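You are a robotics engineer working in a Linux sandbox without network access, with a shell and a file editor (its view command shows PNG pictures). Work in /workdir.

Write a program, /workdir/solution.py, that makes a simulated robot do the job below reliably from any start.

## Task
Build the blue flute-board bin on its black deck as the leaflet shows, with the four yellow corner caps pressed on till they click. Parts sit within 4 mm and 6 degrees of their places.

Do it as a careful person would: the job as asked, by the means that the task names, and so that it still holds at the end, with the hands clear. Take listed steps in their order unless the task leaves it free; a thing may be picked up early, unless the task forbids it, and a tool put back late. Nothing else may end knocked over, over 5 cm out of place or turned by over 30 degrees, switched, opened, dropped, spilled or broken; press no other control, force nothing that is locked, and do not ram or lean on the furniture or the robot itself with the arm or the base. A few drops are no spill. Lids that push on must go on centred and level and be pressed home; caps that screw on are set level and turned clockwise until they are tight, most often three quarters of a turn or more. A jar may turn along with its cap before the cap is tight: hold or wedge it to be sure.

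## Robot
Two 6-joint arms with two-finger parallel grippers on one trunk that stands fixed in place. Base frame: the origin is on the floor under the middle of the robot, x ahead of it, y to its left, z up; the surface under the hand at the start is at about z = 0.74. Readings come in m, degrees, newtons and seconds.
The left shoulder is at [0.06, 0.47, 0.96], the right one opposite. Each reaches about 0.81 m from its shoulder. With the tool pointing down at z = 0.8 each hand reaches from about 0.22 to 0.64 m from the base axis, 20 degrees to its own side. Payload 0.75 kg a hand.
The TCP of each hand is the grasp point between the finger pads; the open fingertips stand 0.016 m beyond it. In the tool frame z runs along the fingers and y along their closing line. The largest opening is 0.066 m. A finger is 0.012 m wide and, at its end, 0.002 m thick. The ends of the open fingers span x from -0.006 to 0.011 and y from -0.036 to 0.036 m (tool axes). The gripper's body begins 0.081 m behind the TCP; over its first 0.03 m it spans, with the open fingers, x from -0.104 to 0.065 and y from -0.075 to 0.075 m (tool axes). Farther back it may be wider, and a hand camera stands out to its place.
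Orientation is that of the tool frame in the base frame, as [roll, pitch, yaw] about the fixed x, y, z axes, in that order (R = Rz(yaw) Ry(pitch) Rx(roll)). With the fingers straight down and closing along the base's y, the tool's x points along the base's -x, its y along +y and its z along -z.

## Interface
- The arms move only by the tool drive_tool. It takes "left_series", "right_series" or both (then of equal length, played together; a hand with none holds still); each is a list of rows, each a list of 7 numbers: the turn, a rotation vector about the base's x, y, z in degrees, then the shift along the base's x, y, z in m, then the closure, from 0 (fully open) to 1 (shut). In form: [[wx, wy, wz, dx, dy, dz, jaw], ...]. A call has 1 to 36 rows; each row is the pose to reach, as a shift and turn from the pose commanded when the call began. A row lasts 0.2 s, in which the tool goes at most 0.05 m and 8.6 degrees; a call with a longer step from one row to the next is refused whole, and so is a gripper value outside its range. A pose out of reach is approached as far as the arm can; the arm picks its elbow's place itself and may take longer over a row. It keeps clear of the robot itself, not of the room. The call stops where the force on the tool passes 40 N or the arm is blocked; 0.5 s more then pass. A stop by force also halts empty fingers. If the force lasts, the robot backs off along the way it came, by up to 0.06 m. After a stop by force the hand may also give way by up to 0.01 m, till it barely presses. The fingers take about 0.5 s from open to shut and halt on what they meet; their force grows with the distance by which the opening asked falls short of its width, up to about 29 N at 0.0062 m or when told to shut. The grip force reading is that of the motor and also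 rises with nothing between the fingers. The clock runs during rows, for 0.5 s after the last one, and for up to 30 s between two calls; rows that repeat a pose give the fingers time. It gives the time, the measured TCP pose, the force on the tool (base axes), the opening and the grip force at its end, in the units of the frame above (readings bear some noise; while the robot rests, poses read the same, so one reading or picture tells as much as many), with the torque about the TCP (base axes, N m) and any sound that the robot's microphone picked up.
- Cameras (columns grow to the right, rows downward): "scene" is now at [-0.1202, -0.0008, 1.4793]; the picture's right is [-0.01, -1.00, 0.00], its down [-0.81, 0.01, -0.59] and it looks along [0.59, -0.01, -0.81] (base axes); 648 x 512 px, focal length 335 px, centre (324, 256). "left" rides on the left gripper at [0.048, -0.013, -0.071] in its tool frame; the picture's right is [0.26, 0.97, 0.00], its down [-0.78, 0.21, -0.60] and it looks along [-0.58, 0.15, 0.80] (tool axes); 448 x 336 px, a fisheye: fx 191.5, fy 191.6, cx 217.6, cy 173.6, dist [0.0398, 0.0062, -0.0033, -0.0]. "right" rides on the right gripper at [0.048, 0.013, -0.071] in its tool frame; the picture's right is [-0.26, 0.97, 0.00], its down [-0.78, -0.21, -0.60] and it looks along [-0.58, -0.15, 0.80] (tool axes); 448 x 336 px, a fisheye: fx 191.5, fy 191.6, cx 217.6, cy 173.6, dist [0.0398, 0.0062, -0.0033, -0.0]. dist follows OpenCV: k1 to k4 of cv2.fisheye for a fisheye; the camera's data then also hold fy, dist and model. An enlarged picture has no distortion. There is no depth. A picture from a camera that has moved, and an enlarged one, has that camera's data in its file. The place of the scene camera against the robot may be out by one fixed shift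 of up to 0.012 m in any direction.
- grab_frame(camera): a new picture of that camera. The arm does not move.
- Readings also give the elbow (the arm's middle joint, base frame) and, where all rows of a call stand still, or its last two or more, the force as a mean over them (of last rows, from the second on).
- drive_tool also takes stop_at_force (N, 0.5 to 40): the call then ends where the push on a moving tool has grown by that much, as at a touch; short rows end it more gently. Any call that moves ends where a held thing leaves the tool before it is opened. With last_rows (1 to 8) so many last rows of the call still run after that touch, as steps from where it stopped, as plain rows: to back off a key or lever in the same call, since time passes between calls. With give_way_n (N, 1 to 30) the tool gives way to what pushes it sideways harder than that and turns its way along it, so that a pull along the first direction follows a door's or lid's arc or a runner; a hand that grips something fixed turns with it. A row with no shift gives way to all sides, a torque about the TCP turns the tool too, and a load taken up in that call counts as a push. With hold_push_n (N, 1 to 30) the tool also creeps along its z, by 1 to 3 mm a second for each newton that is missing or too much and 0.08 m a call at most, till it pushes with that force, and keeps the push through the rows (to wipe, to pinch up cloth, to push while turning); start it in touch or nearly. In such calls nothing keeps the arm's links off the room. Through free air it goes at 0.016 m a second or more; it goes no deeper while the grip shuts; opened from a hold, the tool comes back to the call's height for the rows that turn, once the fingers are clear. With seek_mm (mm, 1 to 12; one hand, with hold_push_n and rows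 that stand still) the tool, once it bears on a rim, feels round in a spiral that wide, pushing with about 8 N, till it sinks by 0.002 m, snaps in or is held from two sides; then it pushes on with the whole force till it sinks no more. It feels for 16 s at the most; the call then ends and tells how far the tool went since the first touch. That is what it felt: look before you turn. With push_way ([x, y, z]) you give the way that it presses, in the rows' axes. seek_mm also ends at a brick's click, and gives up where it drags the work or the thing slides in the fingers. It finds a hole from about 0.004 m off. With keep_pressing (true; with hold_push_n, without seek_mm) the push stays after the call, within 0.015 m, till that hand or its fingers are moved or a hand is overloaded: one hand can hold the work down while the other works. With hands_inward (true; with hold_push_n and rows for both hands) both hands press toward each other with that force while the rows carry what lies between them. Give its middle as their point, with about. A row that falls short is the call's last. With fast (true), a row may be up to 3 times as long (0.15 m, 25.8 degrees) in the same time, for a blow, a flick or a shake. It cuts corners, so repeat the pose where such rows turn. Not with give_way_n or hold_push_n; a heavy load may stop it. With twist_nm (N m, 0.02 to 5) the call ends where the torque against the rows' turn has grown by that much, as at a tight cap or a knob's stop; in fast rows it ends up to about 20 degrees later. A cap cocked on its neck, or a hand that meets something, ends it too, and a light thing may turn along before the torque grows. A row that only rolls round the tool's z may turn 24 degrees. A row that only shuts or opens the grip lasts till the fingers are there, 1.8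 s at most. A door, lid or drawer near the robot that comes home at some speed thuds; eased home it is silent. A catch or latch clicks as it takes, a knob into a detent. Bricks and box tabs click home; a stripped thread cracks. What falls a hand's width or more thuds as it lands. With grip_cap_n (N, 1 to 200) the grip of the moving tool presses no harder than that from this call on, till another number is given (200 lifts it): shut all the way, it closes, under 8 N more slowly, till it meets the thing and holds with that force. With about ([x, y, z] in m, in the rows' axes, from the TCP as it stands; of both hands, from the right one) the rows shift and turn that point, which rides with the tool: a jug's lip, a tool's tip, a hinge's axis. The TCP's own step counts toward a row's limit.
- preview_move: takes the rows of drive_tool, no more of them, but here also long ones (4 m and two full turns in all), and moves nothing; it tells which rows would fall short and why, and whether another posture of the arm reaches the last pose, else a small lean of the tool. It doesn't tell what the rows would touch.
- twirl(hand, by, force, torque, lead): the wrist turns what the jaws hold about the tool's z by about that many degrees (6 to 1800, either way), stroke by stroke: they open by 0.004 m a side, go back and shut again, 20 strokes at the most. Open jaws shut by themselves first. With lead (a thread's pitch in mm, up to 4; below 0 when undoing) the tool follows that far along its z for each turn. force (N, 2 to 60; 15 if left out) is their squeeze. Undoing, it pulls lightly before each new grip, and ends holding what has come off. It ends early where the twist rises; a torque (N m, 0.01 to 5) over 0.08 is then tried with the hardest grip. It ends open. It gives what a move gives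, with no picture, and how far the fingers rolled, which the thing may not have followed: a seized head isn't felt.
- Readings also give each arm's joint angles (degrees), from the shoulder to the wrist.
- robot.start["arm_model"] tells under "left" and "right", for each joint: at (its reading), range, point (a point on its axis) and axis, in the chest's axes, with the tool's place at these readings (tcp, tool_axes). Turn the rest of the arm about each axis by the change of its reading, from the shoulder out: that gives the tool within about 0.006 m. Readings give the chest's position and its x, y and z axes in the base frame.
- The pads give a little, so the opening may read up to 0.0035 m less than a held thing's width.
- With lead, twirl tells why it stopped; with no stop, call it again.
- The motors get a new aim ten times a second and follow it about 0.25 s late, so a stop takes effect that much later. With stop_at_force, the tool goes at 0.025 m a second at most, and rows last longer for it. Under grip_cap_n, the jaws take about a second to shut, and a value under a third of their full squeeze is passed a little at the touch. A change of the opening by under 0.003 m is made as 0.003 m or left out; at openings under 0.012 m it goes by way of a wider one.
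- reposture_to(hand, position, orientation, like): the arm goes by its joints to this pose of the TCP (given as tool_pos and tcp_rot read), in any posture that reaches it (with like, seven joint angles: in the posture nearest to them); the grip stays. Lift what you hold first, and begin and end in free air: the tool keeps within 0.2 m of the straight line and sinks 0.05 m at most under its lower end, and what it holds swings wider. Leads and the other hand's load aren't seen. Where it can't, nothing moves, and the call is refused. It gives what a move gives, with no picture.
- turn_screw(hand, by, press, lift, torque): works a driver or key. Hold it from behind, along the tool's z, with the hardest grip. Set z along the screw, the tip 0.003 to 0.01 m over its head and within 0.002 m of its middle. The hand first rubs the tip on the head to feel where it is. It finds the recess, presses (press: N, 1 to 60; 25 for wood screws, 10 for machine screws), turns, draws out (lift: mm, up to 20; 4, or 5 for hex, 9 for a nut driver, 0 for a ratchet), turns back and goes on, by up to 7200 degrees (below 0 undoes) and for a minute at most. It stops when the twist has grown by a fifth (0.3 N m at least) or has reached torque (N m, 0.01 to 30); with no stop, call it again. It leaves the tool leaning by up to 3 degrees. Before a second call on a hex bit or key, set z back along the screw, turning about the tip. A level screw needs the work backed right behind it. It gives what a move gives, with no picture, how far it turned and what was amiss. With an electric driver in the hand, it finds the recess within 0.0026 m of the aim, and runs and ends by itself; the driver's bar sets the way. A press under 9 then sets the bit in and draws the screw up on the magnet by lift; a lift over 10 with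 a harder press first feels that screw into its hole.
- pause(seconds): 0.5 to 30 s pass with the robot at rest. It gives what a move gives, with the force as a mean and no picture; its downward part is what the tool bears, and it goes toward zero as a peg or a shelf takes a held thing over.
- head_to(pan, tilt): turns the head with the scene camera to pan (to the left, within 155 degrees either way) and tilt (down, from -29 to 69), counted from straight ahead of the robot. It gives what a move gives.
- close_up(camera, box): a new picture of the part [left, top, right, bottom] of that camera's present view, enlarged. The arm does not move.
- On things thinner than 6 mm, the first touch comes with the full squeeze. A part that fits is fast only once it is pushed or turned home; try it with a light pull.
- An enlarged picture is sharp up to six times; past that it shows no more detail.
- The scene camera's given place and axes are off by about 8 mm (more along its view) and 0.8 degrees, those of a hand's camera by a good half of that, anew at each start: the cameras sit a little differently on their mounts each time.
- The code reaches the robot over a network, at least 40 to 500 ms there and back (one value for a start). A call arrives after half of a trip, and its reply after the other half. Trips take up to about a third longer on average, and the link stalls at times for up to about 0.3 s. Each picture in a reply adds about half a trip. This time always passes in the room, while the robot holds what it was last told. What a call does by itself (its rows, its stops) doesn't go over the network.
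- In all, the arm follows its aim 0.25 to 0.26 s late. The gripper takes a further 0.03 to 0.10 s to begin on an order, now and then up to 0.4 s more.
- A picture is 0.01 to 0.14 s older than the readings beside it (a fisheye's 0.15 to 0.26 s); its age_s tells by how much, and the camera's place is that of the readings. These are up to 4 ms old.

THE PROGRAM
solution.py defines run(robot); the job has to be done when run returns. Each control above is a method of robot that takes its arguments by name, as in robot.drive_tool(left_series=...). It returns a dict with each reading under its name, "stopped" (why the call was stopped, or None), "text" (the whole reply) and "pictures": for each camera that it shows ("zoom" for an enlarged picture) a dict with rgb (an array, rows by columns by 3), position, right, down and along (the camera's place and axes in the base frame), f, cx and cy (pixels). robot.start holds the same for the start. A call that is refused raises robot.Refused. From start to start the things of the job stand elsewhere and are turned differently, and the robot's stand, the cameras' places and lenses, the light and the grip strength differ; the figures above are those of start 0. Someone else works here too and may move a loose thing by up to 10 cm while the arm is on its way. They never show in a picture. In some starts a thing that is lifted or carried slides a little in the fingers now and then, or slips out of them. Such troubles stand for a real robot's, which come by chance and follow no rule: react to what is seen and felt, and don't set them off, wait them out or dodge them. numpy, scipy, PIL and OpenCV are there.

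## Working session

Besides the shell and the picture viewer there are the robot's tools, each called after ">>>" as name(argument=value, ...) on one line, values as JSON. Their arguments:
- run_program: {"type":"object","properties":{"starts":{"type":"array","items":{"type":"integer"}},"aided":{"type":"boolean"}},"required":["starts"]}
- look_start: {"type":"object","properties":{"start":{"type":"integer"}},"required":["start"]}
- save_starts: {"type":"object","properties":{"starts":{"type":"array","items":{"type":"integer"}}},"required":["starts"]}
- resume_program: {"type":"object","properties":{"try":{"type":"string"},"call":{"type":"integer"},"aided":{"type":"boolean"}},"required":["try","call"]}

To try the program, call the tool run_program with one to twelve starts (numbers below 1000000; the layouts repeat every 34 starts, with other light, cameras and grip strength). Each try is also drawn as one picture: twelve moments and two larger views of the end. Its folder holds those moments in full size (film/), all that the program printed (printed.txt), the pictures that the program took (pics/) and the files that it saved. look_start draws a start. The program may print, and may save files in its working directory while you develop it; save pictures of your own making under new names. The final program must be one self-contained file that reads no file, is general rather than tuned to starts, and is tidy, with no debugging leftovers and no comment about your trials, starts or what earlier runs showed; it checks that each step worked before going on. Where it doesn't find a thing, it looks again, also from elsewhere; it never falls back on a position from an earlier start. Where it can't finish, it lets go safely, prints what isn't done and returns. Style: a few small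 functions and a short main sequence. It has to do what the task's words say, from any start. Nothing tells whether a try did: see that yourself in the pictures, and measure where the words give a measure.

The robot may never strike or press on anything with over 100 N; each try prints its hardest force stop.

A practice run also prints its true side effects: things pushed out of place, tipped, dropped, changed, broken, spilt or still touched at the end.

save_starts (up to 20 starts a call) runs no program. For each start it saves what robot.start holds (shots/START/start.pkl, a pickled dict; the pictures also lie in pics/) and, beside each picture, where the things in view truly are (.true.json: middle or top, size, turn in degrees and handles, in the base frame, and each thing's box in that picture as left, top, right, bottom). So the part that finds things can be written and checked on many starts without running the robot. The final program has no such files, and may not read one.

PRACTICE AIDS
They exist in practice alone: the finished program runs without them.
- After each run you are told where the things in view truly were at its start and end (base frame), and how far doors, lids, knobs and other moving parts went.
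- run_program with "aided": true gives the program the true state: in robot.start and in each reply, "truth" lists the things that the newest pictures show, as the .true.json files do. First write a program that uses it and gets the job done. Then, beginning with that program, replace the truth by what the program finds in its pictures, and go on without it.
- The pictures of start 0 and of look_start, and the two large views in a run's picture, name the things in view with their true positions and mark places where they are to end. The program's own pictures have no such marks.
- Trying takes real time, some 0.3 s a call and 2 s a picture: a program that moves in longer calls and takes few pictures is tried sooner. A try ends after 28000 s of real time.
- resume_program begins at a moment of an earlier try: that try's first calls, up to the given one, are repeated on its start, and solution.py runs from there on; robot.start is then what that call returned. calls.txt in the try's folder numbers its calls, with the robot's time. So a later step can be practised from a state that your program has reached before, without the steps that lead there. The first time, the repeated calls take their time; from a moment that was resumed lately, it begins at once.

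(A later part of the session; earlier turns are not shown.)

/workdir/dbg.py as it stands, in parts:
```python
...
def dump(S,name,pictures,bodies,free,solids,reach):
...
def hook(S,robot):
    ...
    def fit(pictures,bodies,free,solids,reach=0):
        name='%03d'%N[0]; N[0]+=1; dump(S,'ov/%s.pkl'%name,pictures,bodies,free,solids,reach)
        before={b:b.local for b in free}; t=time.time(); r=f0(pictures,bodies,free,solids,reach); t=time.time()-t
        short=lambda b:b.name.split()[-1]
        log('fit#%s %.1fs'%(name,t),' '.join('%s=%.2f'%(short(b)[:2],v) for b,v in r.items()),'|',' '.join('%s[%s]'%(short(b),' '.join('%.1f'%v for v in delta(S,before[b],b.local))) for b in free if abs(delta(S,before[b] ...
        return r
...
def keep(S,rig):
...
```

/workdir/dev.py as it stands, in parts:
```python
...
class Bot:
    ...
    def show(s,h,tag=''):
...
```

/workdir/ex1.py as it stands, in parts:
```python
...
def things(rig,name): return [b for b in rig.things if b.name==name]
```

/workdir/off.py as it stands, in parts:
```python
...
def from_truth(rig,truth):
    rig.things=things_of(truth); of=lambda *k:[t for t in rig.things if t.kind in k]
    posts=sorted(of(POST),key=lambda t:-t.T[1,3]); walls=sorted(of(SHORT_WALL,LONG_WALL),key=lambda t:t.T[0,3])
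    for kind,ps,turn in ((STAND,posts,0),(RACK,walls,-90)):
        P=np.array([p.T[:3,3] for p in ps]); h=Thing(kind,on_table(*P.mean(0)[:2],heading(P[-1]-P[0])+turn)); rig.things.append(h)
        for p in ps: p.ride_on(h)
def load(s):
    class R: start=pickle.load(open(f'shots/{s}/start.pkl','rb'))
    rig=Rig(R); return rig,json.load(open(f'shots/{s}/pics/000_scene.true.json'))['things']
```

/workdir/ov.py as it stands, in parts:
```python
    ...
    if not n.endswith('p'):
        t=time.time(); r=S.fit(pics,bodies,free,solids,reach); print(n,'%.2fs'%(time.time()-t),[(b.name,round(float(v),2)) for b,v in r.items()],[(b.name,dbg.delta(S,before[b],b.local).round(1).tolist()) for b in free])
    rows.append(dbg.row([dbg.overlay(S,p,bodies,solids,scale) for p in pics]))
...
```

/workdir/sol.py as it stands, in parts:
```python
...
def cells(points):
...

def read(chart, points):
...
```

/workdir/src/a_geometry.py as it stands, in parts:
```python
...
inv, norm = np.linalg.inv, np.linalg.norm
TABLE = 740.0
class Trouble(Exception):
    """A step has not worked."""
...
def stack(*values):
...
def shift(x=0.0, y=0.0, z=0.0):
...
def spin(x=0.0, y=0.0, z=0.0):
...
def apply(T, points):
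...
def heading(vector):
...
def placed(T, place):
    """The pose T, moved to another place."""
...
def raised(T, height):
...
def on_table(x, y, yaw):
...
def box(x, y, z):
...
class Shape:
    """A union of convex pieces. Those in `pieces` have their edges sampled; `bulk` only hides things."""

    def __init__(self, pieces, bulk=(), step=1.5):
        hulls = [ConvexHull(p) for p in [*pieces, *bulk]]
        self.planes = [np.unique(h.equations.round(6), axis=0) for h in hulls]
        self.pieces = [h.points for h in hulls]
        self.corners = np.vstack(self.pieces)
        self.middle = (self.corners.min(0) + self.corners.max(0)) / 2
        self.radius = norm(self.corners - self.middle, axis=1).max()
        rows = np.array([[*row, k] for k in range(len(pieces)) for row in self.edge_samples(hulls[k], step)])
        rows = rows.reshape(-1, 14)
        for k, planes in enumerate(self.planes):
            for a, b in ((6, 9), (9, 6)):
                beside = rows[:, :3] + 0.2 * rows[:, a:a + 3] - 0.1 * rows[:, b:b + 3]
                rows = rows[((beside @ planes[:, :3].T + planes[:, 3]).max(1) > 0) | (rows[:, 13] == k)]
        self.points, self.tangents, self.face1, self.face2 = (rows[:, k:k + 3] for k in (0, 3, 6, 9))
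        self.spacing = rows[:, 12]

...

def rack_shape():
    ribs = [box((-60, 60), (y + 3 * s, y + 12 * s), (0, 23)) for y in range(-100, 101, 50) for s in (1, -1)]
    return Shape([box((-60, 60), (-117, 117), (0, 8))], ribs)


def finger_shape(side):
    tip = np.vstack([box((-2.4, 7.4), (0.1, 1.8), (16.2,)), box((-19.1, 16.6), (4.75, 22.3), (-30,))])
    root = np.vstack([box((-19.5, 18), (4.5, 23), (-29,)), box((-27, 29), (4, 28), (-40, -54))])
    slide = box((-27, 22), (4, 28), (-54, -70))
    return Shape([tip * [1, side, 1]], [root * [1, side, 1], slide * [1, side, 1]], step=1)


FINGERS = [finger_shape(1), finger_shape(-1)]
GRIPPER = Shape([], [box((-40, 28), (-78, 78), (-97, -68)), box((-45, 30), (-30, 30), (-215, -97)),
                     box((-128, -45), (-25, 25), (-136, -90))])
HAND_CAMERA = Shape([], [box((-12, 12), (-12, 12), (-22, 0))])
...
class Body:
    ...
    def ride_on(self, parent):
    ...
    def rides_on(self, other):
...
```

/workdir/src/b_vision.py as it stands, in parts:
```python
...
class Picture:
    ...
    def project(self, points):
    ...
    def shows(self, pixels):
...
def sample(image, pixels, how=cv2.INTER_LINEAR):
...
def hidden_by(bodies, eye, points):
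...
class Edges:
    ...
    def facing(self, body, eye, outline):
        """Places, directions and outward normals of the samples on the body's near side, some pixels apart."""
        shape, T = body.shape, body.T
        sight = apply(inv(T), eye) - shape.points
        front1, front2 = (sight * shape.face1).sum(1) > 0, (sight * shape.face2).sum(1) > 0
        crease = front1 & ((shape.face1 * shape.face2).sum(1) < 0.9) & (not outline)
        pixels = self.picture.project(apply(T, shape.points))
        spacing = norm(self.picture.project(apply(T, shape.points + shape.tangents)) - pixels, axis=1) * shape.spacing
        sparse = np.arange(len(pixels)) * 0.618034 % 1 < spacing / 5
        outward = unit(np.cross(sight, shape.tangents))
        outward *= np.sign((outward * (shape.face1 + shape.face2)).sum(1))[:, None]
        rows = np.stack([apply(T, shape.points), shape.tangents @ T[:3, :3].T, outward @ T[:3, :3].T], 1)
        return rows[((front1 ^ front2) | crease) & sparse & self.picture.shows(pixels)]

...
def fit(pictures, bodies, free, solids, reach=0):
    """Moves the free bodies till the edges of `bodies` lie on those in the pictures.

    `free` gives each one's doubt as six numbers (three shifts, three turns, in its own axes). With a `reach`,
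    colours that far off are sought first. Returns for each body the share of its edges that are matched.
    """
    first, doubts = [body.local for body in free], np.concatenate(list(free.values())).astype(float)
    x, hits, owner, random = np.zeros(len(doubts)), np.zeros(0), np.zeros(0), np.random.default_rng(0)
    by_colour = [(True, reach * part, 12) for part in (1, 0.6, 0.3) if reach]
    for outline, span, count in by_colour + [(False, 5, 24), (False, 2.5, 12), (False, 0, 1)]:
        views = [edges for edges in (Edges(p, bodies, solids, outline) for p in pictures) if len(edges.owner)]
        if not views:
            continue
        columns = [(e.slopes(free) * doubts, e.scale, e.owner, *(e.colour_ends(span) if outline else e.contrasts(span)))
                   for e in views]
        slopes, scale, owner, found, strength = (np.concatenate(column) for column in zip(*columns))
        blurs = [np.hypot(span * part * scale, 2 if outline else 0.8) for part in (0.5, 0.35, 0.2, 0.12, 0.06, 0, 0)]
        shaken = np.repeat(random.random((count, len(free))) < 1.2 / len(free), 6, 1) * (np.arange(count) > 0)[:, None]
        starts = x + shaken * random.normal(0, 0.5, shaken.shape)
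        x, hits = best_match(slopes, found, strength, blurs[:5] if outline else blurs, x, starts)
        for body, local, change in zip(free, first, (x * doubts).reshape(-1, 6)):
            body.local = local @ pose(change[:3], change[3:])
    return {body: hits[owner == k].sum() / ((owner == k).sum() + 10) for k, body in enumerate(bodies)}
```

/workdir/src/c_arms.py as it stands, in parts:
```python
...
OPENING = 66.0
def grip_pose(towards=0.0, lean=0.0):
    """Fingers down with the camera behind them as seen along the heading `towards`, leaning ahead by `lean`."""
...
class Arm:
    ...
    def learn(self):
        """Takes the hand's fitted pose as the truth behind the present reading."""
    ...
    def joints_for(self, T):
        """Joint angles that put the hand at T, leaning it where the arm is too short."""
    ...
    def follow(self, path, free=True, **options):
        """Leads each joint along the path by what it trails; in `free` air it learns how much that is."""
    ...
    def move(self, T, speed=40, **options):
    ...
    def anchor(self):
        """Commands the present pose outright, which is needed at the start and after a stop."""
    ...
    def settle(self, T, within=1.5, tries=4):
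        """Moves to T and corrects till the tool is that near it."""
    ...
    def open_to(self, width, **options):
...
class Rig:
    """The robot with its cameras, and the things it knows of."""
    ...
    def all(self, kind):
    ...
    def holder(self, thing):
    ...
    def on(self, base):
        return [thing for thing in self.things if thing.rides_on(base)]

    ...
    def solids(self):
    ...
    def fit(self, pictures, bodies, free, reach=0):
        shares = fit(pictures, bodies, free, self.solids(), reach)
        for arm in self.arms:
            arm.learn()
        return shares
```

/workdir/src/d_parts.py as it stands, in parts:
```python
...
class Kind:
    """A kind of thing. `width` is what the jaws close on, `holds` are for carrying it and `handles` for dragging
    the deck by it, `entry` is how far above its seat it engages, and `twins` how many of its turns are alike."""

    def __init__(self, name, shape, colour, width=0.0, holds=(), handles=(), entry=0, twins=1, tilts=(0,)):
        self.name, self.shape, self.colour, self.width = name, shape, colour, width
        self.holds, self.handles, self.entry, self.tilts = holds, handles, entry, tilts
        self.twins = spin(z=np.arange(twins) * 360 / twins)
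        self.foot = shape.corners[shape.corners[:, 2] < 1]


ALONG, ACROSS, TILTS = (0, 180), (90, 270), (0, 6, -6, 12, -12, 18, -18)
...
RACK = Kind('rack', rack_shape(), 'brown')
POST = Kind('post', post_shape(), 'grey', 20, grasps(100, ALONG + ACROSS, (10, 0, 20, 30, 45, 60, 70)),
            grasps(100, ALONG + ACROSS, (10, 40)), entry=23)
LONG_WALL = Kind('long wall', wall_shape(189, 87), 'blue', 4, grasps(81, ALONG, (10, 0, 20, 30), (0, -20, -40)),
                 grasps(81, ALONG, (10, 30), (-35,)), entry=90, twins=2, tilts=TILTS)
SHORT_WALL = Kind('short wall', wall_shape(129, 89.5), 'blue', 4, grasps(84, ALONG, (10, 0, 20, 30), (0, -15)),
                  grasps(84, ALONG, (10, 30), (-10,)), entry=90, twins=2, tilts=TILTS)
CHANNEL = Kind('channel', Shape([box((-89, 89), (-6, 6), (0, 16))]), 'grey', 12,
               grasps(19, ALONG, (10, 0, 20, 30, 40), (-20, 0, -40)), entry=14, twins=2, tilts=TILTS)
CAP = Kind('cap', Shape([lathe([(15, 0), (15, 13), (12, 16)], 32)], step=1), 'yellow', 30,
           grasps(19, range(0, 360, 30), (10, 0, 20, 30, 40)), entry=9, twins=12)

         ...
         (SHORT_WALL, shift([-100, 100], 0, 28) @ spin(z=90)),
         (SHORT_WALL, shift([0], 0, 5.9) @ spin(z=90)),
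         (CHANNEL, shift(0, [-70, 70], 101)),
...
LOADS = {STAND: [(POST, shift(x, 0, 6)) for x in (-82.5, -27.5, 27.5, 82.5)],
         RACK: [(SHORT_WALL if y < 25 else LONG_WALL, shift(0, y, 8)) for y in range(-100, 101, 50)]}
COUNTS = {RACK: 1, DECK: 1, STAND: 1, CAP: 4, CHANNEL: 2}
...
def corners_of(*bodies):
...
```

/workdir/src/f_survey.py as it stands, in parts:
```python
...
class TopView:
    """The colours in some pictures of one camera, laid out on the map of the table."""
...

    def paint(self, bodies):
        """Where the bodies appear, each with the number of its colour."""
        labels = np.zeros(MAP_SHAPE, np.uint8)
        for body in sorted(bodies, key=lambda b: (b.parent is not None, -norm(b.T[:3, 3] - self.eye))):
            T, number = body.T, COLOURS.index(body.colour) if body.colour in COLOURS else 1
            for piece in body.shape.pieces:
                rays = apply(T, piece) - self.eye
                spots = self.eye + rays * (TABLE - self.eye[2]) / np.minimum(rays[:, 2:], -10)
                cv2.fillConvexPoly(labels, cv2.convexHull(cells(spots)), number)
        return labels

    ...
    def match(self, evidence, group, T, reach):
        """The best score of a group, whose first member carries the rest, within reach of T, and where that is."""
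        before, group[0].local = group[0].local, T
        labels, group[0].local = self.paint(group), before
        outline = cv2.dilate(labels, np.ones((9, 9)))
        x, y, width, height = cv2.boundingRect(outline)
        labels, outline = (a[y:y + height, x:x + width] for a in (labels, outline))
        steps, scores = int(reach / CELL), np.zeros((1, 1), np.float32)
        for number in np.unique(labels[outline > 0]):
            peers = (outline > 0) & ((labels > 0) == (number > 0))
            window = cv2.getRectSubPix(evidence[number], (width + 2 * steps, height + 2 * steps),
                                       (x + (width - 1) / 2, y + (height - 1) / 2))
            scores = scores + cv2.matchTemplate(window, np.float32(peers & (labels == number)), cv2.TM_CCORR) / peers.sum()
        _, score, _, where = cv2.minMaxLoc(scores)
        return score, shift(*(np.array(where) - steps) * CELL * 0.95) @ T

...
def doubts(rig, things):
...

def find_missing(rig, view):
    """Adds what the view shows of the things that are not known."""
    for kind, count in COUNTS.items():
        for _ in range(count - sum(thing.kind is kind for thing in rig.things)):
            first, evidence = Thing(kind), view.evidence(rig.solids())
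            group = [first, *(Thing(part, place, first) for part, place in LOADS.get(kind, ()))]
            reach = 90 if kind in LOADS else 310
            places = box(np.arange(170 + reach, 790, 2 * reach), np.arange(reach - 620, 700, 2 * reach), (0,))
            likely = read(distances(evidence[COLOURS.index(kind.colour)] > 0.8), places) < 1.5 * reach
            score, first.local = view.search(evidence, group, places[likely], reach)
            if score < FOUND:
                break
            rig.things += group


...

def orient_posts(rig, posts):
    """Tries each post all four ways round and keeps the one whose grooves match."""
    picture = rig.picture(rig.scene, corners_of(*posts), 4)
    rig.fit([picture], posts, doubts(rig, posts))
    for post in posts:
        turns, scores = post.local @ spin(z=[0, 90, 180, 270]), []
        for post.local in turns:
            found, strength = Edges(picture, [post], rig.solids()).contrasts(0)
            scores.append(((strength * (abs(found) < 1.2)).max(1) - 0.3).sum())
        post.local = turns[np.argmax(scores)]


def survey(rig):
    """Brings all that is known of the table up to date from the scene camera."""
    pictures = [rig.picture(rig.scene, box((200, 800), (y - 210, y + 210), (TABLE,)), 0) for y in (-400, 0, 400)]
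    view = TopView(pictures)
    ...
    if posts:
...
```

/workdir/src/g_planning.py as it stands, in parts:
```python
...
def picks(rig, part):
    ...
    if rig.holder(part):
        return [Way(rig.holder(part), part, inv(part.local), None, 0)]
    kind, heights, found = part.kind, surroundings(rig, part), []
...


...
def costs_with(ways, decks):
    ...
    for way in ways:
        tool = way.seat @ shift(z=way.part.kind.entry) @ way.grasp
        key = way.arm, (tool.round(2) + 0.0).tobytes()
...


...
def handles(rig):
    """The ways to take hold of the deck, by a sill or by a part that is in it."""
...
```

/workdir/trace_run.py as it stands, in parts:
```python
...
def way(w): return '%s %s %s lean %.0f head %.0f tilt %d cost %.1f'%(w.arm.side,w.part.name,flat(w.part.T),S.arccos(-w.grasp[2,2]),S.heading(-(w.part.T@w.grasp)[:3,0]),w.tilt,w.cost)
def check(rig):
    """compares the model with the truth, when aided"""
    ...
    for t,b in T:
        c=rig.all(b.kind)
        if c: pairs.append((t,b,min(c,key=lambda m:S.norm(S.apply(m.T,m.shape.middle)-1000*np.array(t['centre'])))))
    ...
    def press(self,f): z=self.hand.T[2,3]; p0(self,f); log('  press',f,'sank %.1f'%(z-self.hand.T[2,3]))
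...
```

View /workdir/v/m.png

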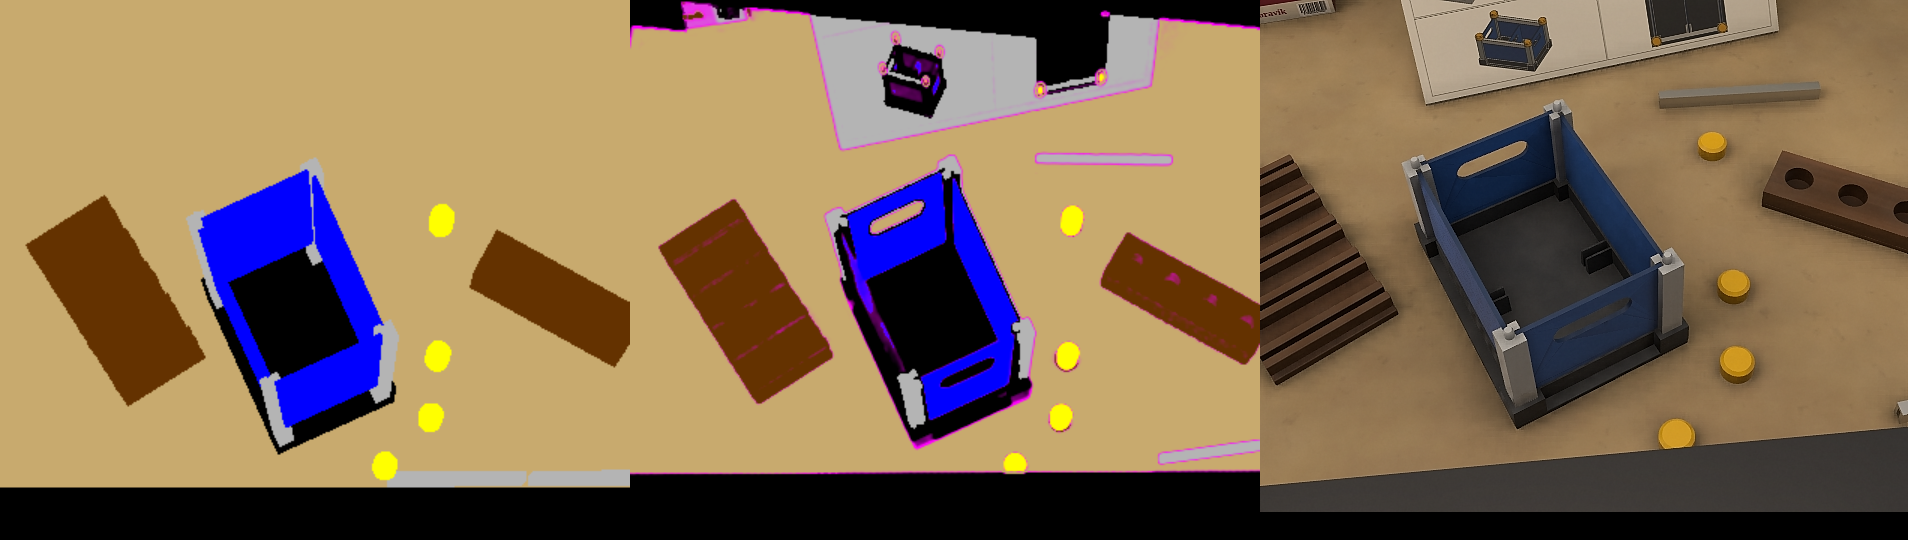

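```bash
cd /workdir; grep -h "says" runs/017_start*/log.txt | cut -c1-200 | sed 's/^\[[^]]*\]//' | sort | uniq -c | sort -rn | head -8; cp -r src v/src_017
python - <<'E'
import re
def sub(f,a,b,n=1):
    s=open('src/'+f).read(); assert a in s,(f,a); open('src/'+f,'w').write(s.replace(a,b,n))
sub('a_geometry.py','''    """A union of convex pieces. Those in `pieces` have their edges sampled; `bulk` only hides things."""

    def __init__(self, pieces, bulk=(), step=1.5):
        hulls = [ConvexHull(p) for p in [*pieces, *bulk]]
''','''    """A union of convex pieces: `coloured` ones, `plain` ones that show only edges, and `bulk` that only hides things."""

    def __init__(self, coloured=(), plain=(), bulk=(), step=1.5):
        hulls = [ConvexHull(p) for p in [*coloured, *plain, *bulk]]
''')
sub('a_geometry.py','''        self.pieces = [h.points for h in hulls]
''','''        self.pieces, self.coloured = [h.points for h in hulls], coloured
''')
sub('a_geometry.py','for k in range(len(pieces)) for row','for k in range(len(hulls) - len(bulk)) for row')
sub('a_geometry.py','self.spacing = rows[:, 12]','self.spacing, self.has_colour = rows[:, 12], rows[:, 13] < len(coloured)')
sub('a_geometry.py','(0, 8))], ribs)','(0, 8))], bulk=ribs)')
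sub('a_geometry.py','side, 1]], [root','side, 1]], bulk=[root')
sub('a_geometry.py','''GRIPPER = Shape([], [box((-40, 28), (-78, 78), (-97, -68)), box((-45, 30), (-30, 30), (-215, -97)),
                     box(''','''GRIPPER = Shape(bulk=[box((-40, 28), (-78, 78), (-97, -68)), box((-45, 30), (-30, 30), (-215, -97)),
                      box(''')
sub('a_geometry.py','Shape([], [','Shape(bulk=[',9)
sub('a_geometry.py','''def rack_shape():''','''def channel_shape():
    """Its sides mirror what is round it."""
    return Shape([box((-89, 89), (-6, 6), (15, 16))], [box((-89, 89), (-6, 6), (0, 15))])


def rack_shape():''')
sub('b_vision.py','''        return rows[((front1 ^ front2) | crease) & sparse & self.picture.shows(pixels)]''','''        wanted = (front1 ^ front2) & shape.has_colour if outline else (front1 ^ front2) | crease
        return rows[wanted & sparse & self.picture.shows(pixels)]''')
sub('b_vision.py',''' < 0.9) & (not outline)''',''' < 0.9)''')
sub('b_vision.py','''Returns for each body the share of its edges that are matched.''','''Returns for each body how many of its edge samples match, of how many.''')
sub('b_vision.py','''    return {body: hits[owner == k].sum() / ((owner == k).sum() + 10) for k, body in enumerate(bodies)}''','''    return {body: (hits[owner == k].sum(), (owner == k).sum()) for k, body in enumerate(bodies)}


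def share(matches, *bodies):
    hits, count = np.sum([matches[body] for body in bodies], 0)
    return hits / (count + 10)''')
sub('c_arms.py','''        return [thing for thing in self.things if thing.rides_on(base)]''','''        """The things that ride on the base, after the base itself."""
        return sorted((thing for thing in self.things if thing.rides_on(base)), key=lambda thing: thing is not base)''')
sub('c_arms.py','''        shares = fit(pictures, bodies, free, self.solids(), reach)
        for arm in self.arms:
            arm.learn()
        return shares''','''        matches = fit(pictures, bodies, free, self.solids(), reach)
        self.accept({})
        return matches

    def accept(self, poses):
        """Gives the bodies these poses, and learns from the hands' poses how far their readings are out."""
        for body, body.local in poses.items():
            pass
        for arm in self.arms:
            arm.learn()''')
sub('c_arms.py','''        for body, body.local in poses.items():
            pass
''','''        for body, local in poses.items():
            body.local = local
''')
sub('d_parts.py','''`entry` is how far above its seat it engages,''','''`gates` are the heights over its seat where it enters something,''')
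sub('d_parts.py','entry=0, twins','gates=(), twins')
sub('d_parts.py','self.entry, self.tilts = holds, handles, entry, tilts','self.gates, self.tilts = holds, handles, gates, tilts')
sub('d_parts.py','entry=23','gates=[23]'); sub('d_parts.py','entry=90','gates=[90]',2); sub('d_parts.py','entry=14','gates=[17]'); sub('d_parts.py','entry=9,','gates=[9],')
sub('d_parts.py',"CHANNEL = Kind('channel', Shape([box((-89, 89), (-6, 6), (0, 16))]),","DIVIDER = Kind('divider', SHORT_WALL.shape, 'blue', 4, SHORT_WALL.holds, gates=[110, 22], twins=2, tilts=TILTS)\nCHANNEL = Kind('channel', channel_shape(),")
sub('d_parts.py','(SHORT_WALL, shift([0], 0','(DIVIDER, shift([0], 0')
sub('d_parts.py','''         RACK: [(SHORT_WALL if y < 25 else LONG_WALL, shift(0, y, 8)) for y in range(-100, 101, 50)]}''','''         RACK: list(zip([DIVIDER, SHORT_WALL, SHORT_WALL, LONG_WALL, LONG_WALL], shift(0, range(-100, 101, 50), 8)))}''')
sub('g_planning.py','way.part.kind.entry','way.part.kind.gates[0]')
sub('g_planning.py','part, inv(part.local), None, 0)]','part, inv(part.T) @ rig.holder(part).hand.T, None, 0)]')
sub('f_survey.py','''    def paint(self, bodies):''','''    def paint(self, bodies, whole=True):''')
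sub('f_survey.py','''            for piece in body.shape.pieces:
                rays = apply(T, piece) - self.eye
                spots = self.eye + rays * (TABLE - self.eye[2]) / np.minimum(rays[:, 2:], -10)
                cv2.fillConvexPoly(labels, cv2.convexHull(cells(spots)), number)''','''            for piece in body.shape.pieces if whole else body.shape.coloured:
                rays = apply(T, piece) - self.eye
                spots = self.eye + rays * (TABLE - self.eye[2]) / np.minimum(rays[:, 2:], -10)
                if rays[:, 2].mean() < -20:
                    cv2.fillConvexPoly(labels, cv2.convexHull(cells(spots)), number)''')
sub('f_survey.py','self.paint(group), before','self.paint(group, whole=False), before')
s=open('src/f_survey.py').read(); a=s.index('def orient_posts'); b=s.index('def survey')
s=s[:a]+'''def groove_darkness(rig, picture, T):
    """How much darker than its flanks a groove on the +x side of a post at T would be; a little if it is hidden."""
    marks = np.vstack([box((7, 8.5), (-1, 0, 1), (112.1,)), box((10.1,), (0,), range(60, 110, 10))])
    rows = np.stack([apply(T, marks + [0, y, 0]) for y in (0, 5.5, -5.5)])
    seen = ~hidden_by(rig.solids(), picture.camera.T[:3, 3], rows.reshape(-1, 3)).reshape(3, -1).any(0)
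    groove, *flanks = sample(picture.tones, picture.project(rows)).mean(2)
    return np.mean([*(1 - groove / np.minimum(*flanks))[seen], 0.08])


def orient_posts(rig, posts):
    """Turns each post's model so that its grooves lie on the two darkest sides."""
    picture = rig.picture(rig.scene, corners_of(*posts), 4)
    for _ in range(2):
        rig.fit([picture], posts, doubts(rig, posts))
        for post in posts:
            turns = spin(z=[0, 90, 180, 270])
            darkness = np.array([groove_darkness(rig, picture, post.T @ turn) for turn in turns])
            post.local = post.local @ turns[np.argmax(darkness + np.roll(darkness, -1))]


'''+s[b:]
open('src/f_survey.py','w').write(s)
E
cat > src/h_handling.py <<'E'


# ---------------------------------------------------------------- handling

HAND_DOUBT, FIRST_DOUBT, MOUNT_DOUBT = (3, 3, 3, 1, 1, 1), (15, 15, 12, 4, 4, 4), (4, 4, 8, 0.5, 0.5, 0.5)
HELD_DOUBT, SEATED_DOUBT = (3, 0.4, 3, 0.5, 3, 0.5), (1.5, 1.5, 3, 1, 1, 1)
CEILING = TABLE + 150
SEEN, WELL_SEEN = 0.45, 0.6


def calibrate(arm):
    """Finds how the hand's camera sits from the fingers in its picture, over a background that shows them."""
    nominal = arm.camera.local
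    arm.anchor()
    for step in (0, 50, 50, 50):
        arm.move(shift(y=step * np.sign(arm.shoulder[1])) @ arm.hand.T)
        matches = arm.rig.fit([arm.rig.picture(arm.camera)], arm.fingers, {arm.camera: MOUNT_DOUBT}, 12)
        if all(share(matches, finger) > 0.5 for finger in arm.fingers):
            return
        arm.camera.local = nominal


def get_bearings(arm):
    """Finds where the hand truly is from all that its camera sees; returns the picture."""
    rig = arm.rig
    picture, lying = rig.picture(arm.camera), [thing for thing in rig.things if not rig.holder(thing)]
    for reach in (30, 10):
        rig.fit([picture], lying, {arm.hand: FIRST_DOUBT}, reach)
    return picture


def look(arm, groups, spots, reach=0, others=(), also=()):
    """Measures the hand, what it holds and some groups of things in close views of the spots; each group must show."""
    rig, bodies = arm.rig, [*itertools.chain(*groups), *others]
    pictures = [rig.picture(arm.camera), rig.picture(arm.camera, spots), rig.picture(rig.scene, spots)]
    free = {arm.hand: HAND_DOUBT, arm.grip: HELD_DOUBT, **doubts(rig, bodies), **dict(also)}
    best = before = {body: body.local for body in free}
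    best_share = SEEN
    for wide, more in ((reach, 1), (10, 2), (25, 4)):
        matches = rig.fit(pictures, bodies, {body: more * np.array(doubt) for body, doubt in free.items()}, wide)
        least = min(share(matches, *group) for group in groups)
        if least > best_share:
            best, best_share = {body: body.local for body in free}, least + 0.03
        rig.accept(before)
        if least > WELL_SEEN:
            break
    rig.accept(best)
    if best is before:
        raise Trouble(f'the {min(groups, key=lambda group: share(matches, *group))[0].name} is not where it was')


def travel(arm, T):
    """Goes up, across and down, so that the fingers and what they hold clear everything."""
    hanging = arm.hand.T[2, 3] - corners_of(*arm.fingers, *arm.rig.on(arm.grip))[:, 2].min()
    for stop in (raised(arm.hand.T, CEILING + hanging), raised(T, CEILING + hanging), T):
        if norm(stop - arm.hand.T) > 3:
            arm.move(stop)
        arm.anchor()


def park(arm):
    side = np.sign(arm.shoulder[1])
    rest = placed(grip_pose(-20 * side), (280, 560 * side, 1080))
    if norm(rest - arm.hand.T) > 20:
        travel(arm, rest)


def look_around(rig):
    """Seeks the things that are missing with the hands' cameras, from one place after another."""
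    for (x, y, towards), arm in itertools.product([(330, 220, -100), (480, 260, -45), (330, 440, -70)], rig.arms[::-1]):
        if missing(rig) and not rig.on(arm.grip):
            side = np.sign(arm.shoulder[1])
            arm.open_to(OPENING)
            travel(arm, placed(grip_pose(towards * side), (x, y * side, 980)))
            find_missing(rig, TopView([get_bearings(arm)]))
            park(arm)


def grip(arm, part, grasp):
    """Comes down on a part, looking again as it nears, and shuts the fingers on it."""
    rig = arm.rig
    group = rig.on(rig.deck) if part.rides_on(rig.deck) else [part]
    near = [thing for thing in rig.things if thing not in group and norm((thing.T - part.T)[:2, 3]) < 250]
    spots = apply(part.T @ grasp, box((-45, 45), (-30, 30), (-15, 45)))
    arm.open_to(part.kind.width + 20)
    travel(arm, raised(shift(z=60) @ part.T @ grasp, CEILING))
    get_bearings(arm)
    look(arm, [group], spots, 8, near)
    for height in (30, 0):
        arm.settle(shift(z=height) @ part.T @ grasp, 1.5)
        look(arm, [group], spots, 5 * (height > 0), near)
    arm.settle(part.T @ grasp, 1)
    arm.open_to(0)
    arm.grip.local = np.eye(4)
    if abs(arm.opening - part.kind.width + 1) > 2.5:
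        raise Trouble(f'the {part.name} is not between the fingers')


def let_go(arm, kind):
    arm.open_to(kind.width + 18)
    arm.move(shift(z=40) @ arm.hand.T, 12)


def take(way):
    arm, part = way.arm, way.part
    grip(arm, part, way.grasp @ spin(x=way.tilt))
    part.home = part.parent, part.local
    part.ride_on(arm.grip)
    arm.grip.local = spin(x=-way.tilt)
    arm.move(shift(z=45) @ arm.hand.T, 8)
    look(arm, [[part]], corners_of(part), 6)


def carry_to(arm, part, T):
    """Where the hand must be for the part to be at T."""
    return T @ inv(part.T) @ arm.hand.T


def lay_down(arm, part, spot):
    travel(arm, carry_to(arm, part, spot @ shift(z=40)))
    get_bearings(arm)
    look(arm, [[part]], corners_of(part), 6)
    arm.move(carry_to(arm, part, spot @ shift(z=8)), 8)
    arm.move(carry_to(arm, part, spot @ shift(z=-6)), 2, free=False)
    part.parent, part.local = None, spot
    let_go(arm, part.kind)


def offset(arm, part, base, seat, reach=0):
    """How far each corner of a held part's foot is from where it belongs, in the seat's axes."""
    foot = part.kind.foot
    spots = np.vstack([apply(part.T, foot), apply(base.T @ seat @ shift(z=part.kind.gates[0]), foot)])
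    look(arm, [[part], arm.rig.on(base)], spots, reach)
    return apply(inv(base.T @ seat) @ part.T, foot) - foot


def engage(arm, part, base, seat, gate):
    """Lines a held part up just above a gate, by sight, and lowers it till it has entered."""
    for attempt in range(10):
        for height, speed in ((gate + 20, 15), (gate + 4, 2)):
            arm.move(carry_to(arm, part, base.T @ seat @ shift(z=height)), speed)
        if abs(offset(arm, part, base, seat)[:, :2]).max() < 0.8 + 0.15 * attempt:
            arm.move(carry_to(arm, part, base.T @ seat @ shift(z=max(gate - 10, 2))), 2, free=False)
            if offset(arm, part, base, seat)[:, 2].max() < gate - 3:
                return
    raise Trouble(f'the {part.name} does not enter its seat')


def push_home(arm, part, base, seat):
    """Slides an entered part down and presses till it is seen to be home."""
    for force in (10, 18, 26, 32):
        height = (inv(base.T @ seat) @ part.T)[2, 3]
        if height > 8:
            arm.move(carry_to(arm, part, base.T @ seat @ shift(z=3)), 5, free=False)
        arm.press(force)
        if offset(arm, part, base, seat, 4)[:, 2].max() < 2:
            return
    raise Trouble(f'the {part.name} does not go home')


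def insert(arm, part, base, seat):
    travel(arm, carry_to(arm, part, base.T @ seat @ shift(z=part.kind.gates[0] + 35)))
    get_bearings(arm)
    offset(arm, part, base, seat, 8)
    for gate in part.kind.gates:
        engage(arm, part, base, seat, gate)
    push_home(arm, part, base, seat)
    others = arm.rig.on(base)
    part.ride_on(base)
    let_go(arm, part.kind)
    try:
        look(arm, [[part], others], corners_of(part), also={part: SEATED_DOUBT})
    finally:
        part.local = seat


def drag(way, path):
    """Slides the deck along a path by one of its handles."""
    arm, deck = way.arm, way.arm.rig.deck
    grip(arm, way.part, way.grasp)
    held = inv(deck.T) @ arm.hand.T
    joints = np.array([arm.joints, *(arm.joints_for(T @ held) for T in path[1:])])
    joints[1:-1] = (joints[:-2] + joints[1:-1] + joints[2:]) / 3
    arm.follow([a + (b - a) * t for a, b in zip(joints, joints[1:]) for t in (1 / 3, 2 / 3, 1)], free=False)
    arm.press(5)
    T = arm.hand.T @ inv(held)
    deck.local = on_table(*T[:2, 3], heading(T[:3, 0]))
    let_go(arm, way.part.kind)
E
python - <<'E'
def sub(f,a,b,n=1):
    s=open(f).read(); assert a in s,(f,a); open(f,'w').write(s.replace(a,b,n))
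sub('src/f_survey.py','''def find_missing(rig, view):
    """Adds what the view shows of the things that are not known."""
    for kind, count in COUNTS.items():
        for _ in range(count - sum(thing.kind is kind for thing in rig.things)):
''','''def missing(rig):
    return [kind for kind, count in COUNTS.items() for _ in range(count - len(rig.all(kind)))]


def find_missing(rig, view):
    """Adds what the view shows of the things that are not known."""
    for kind in COUNTS:
        while kind in missing(rig):
''')
sub('dbg.py',"' '.join('%s=%.2f'%(short(b)[:2],v) for b,v in r.items())","' '.join('%s=%.2f'%(short(b)[:2],S.share(r,b)) for b in r)")
sub('ov.py',"[(b.name,round(float(v),2)) for b,v in r.items()]","[(b.name,round(float(S.share(r,b)),2)) for b in r]")
sub('trace_run.py',"c=rig.all(b.kind)","c=[m for m in rig.things if m.shape is b.shape]")
sub('off.py',"        for p in ps: p.ride_on(h)\n","        for p in ps: p.ride_on(h)\n    walls[0].kind,walls[0].name=DIVIDER,'divider'\n")
E
sh build.sh
cat > collect.py <<'E'
"""records the survey pictures and the hands' search pictures"""
from trace_run import *
import pickle
def run(robot):
    robot=dbg.hook(S,robot); rig=S.Rig(robot)
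    for arm in rig.arms: S.calibrate(arm)
    for arm in rig.arms: S.park(arm)
    dbg.keep(S,rig); rec=[]; p0=S.Rig.picture
    def picture(self,camera,*a):
        p=p0(self,camera,*a); rec.append((camera.name,dict(p.info,rgb=p.rgb),{k:v for k,v in self.reply.items() if k not in('pictures','truth')})); return p
    S.Rig.picture=picture
    try:
        S.survey(rig); check(rig)
        f0=S.find_missing; S.find_missing=lambda rig,view:None; S.missing=lambda rig:True
        S.look_around(rig)
    finally: pickle.dump(rec,open('survey.pkl','wb'))
E
printf "import sys\nsys.path.insert(0,'/workdir')\nfrom collect import run\n" > solution.py; python -c "import sol"; python t3.py 2
```

```text
2 10s n=19 Rpo10 Rpo10 [R po>408,-4,171] Rpo10 Rpo20 Llo10 Llo30 Lsh10 [R sh>390,32,-153] Lsh10 Ldi10 Rch20 [L sh>426,14,-99] Rch0t-6 Rca10 Rca10 Lca10 [R sh>444,14,-81] Lca20
```

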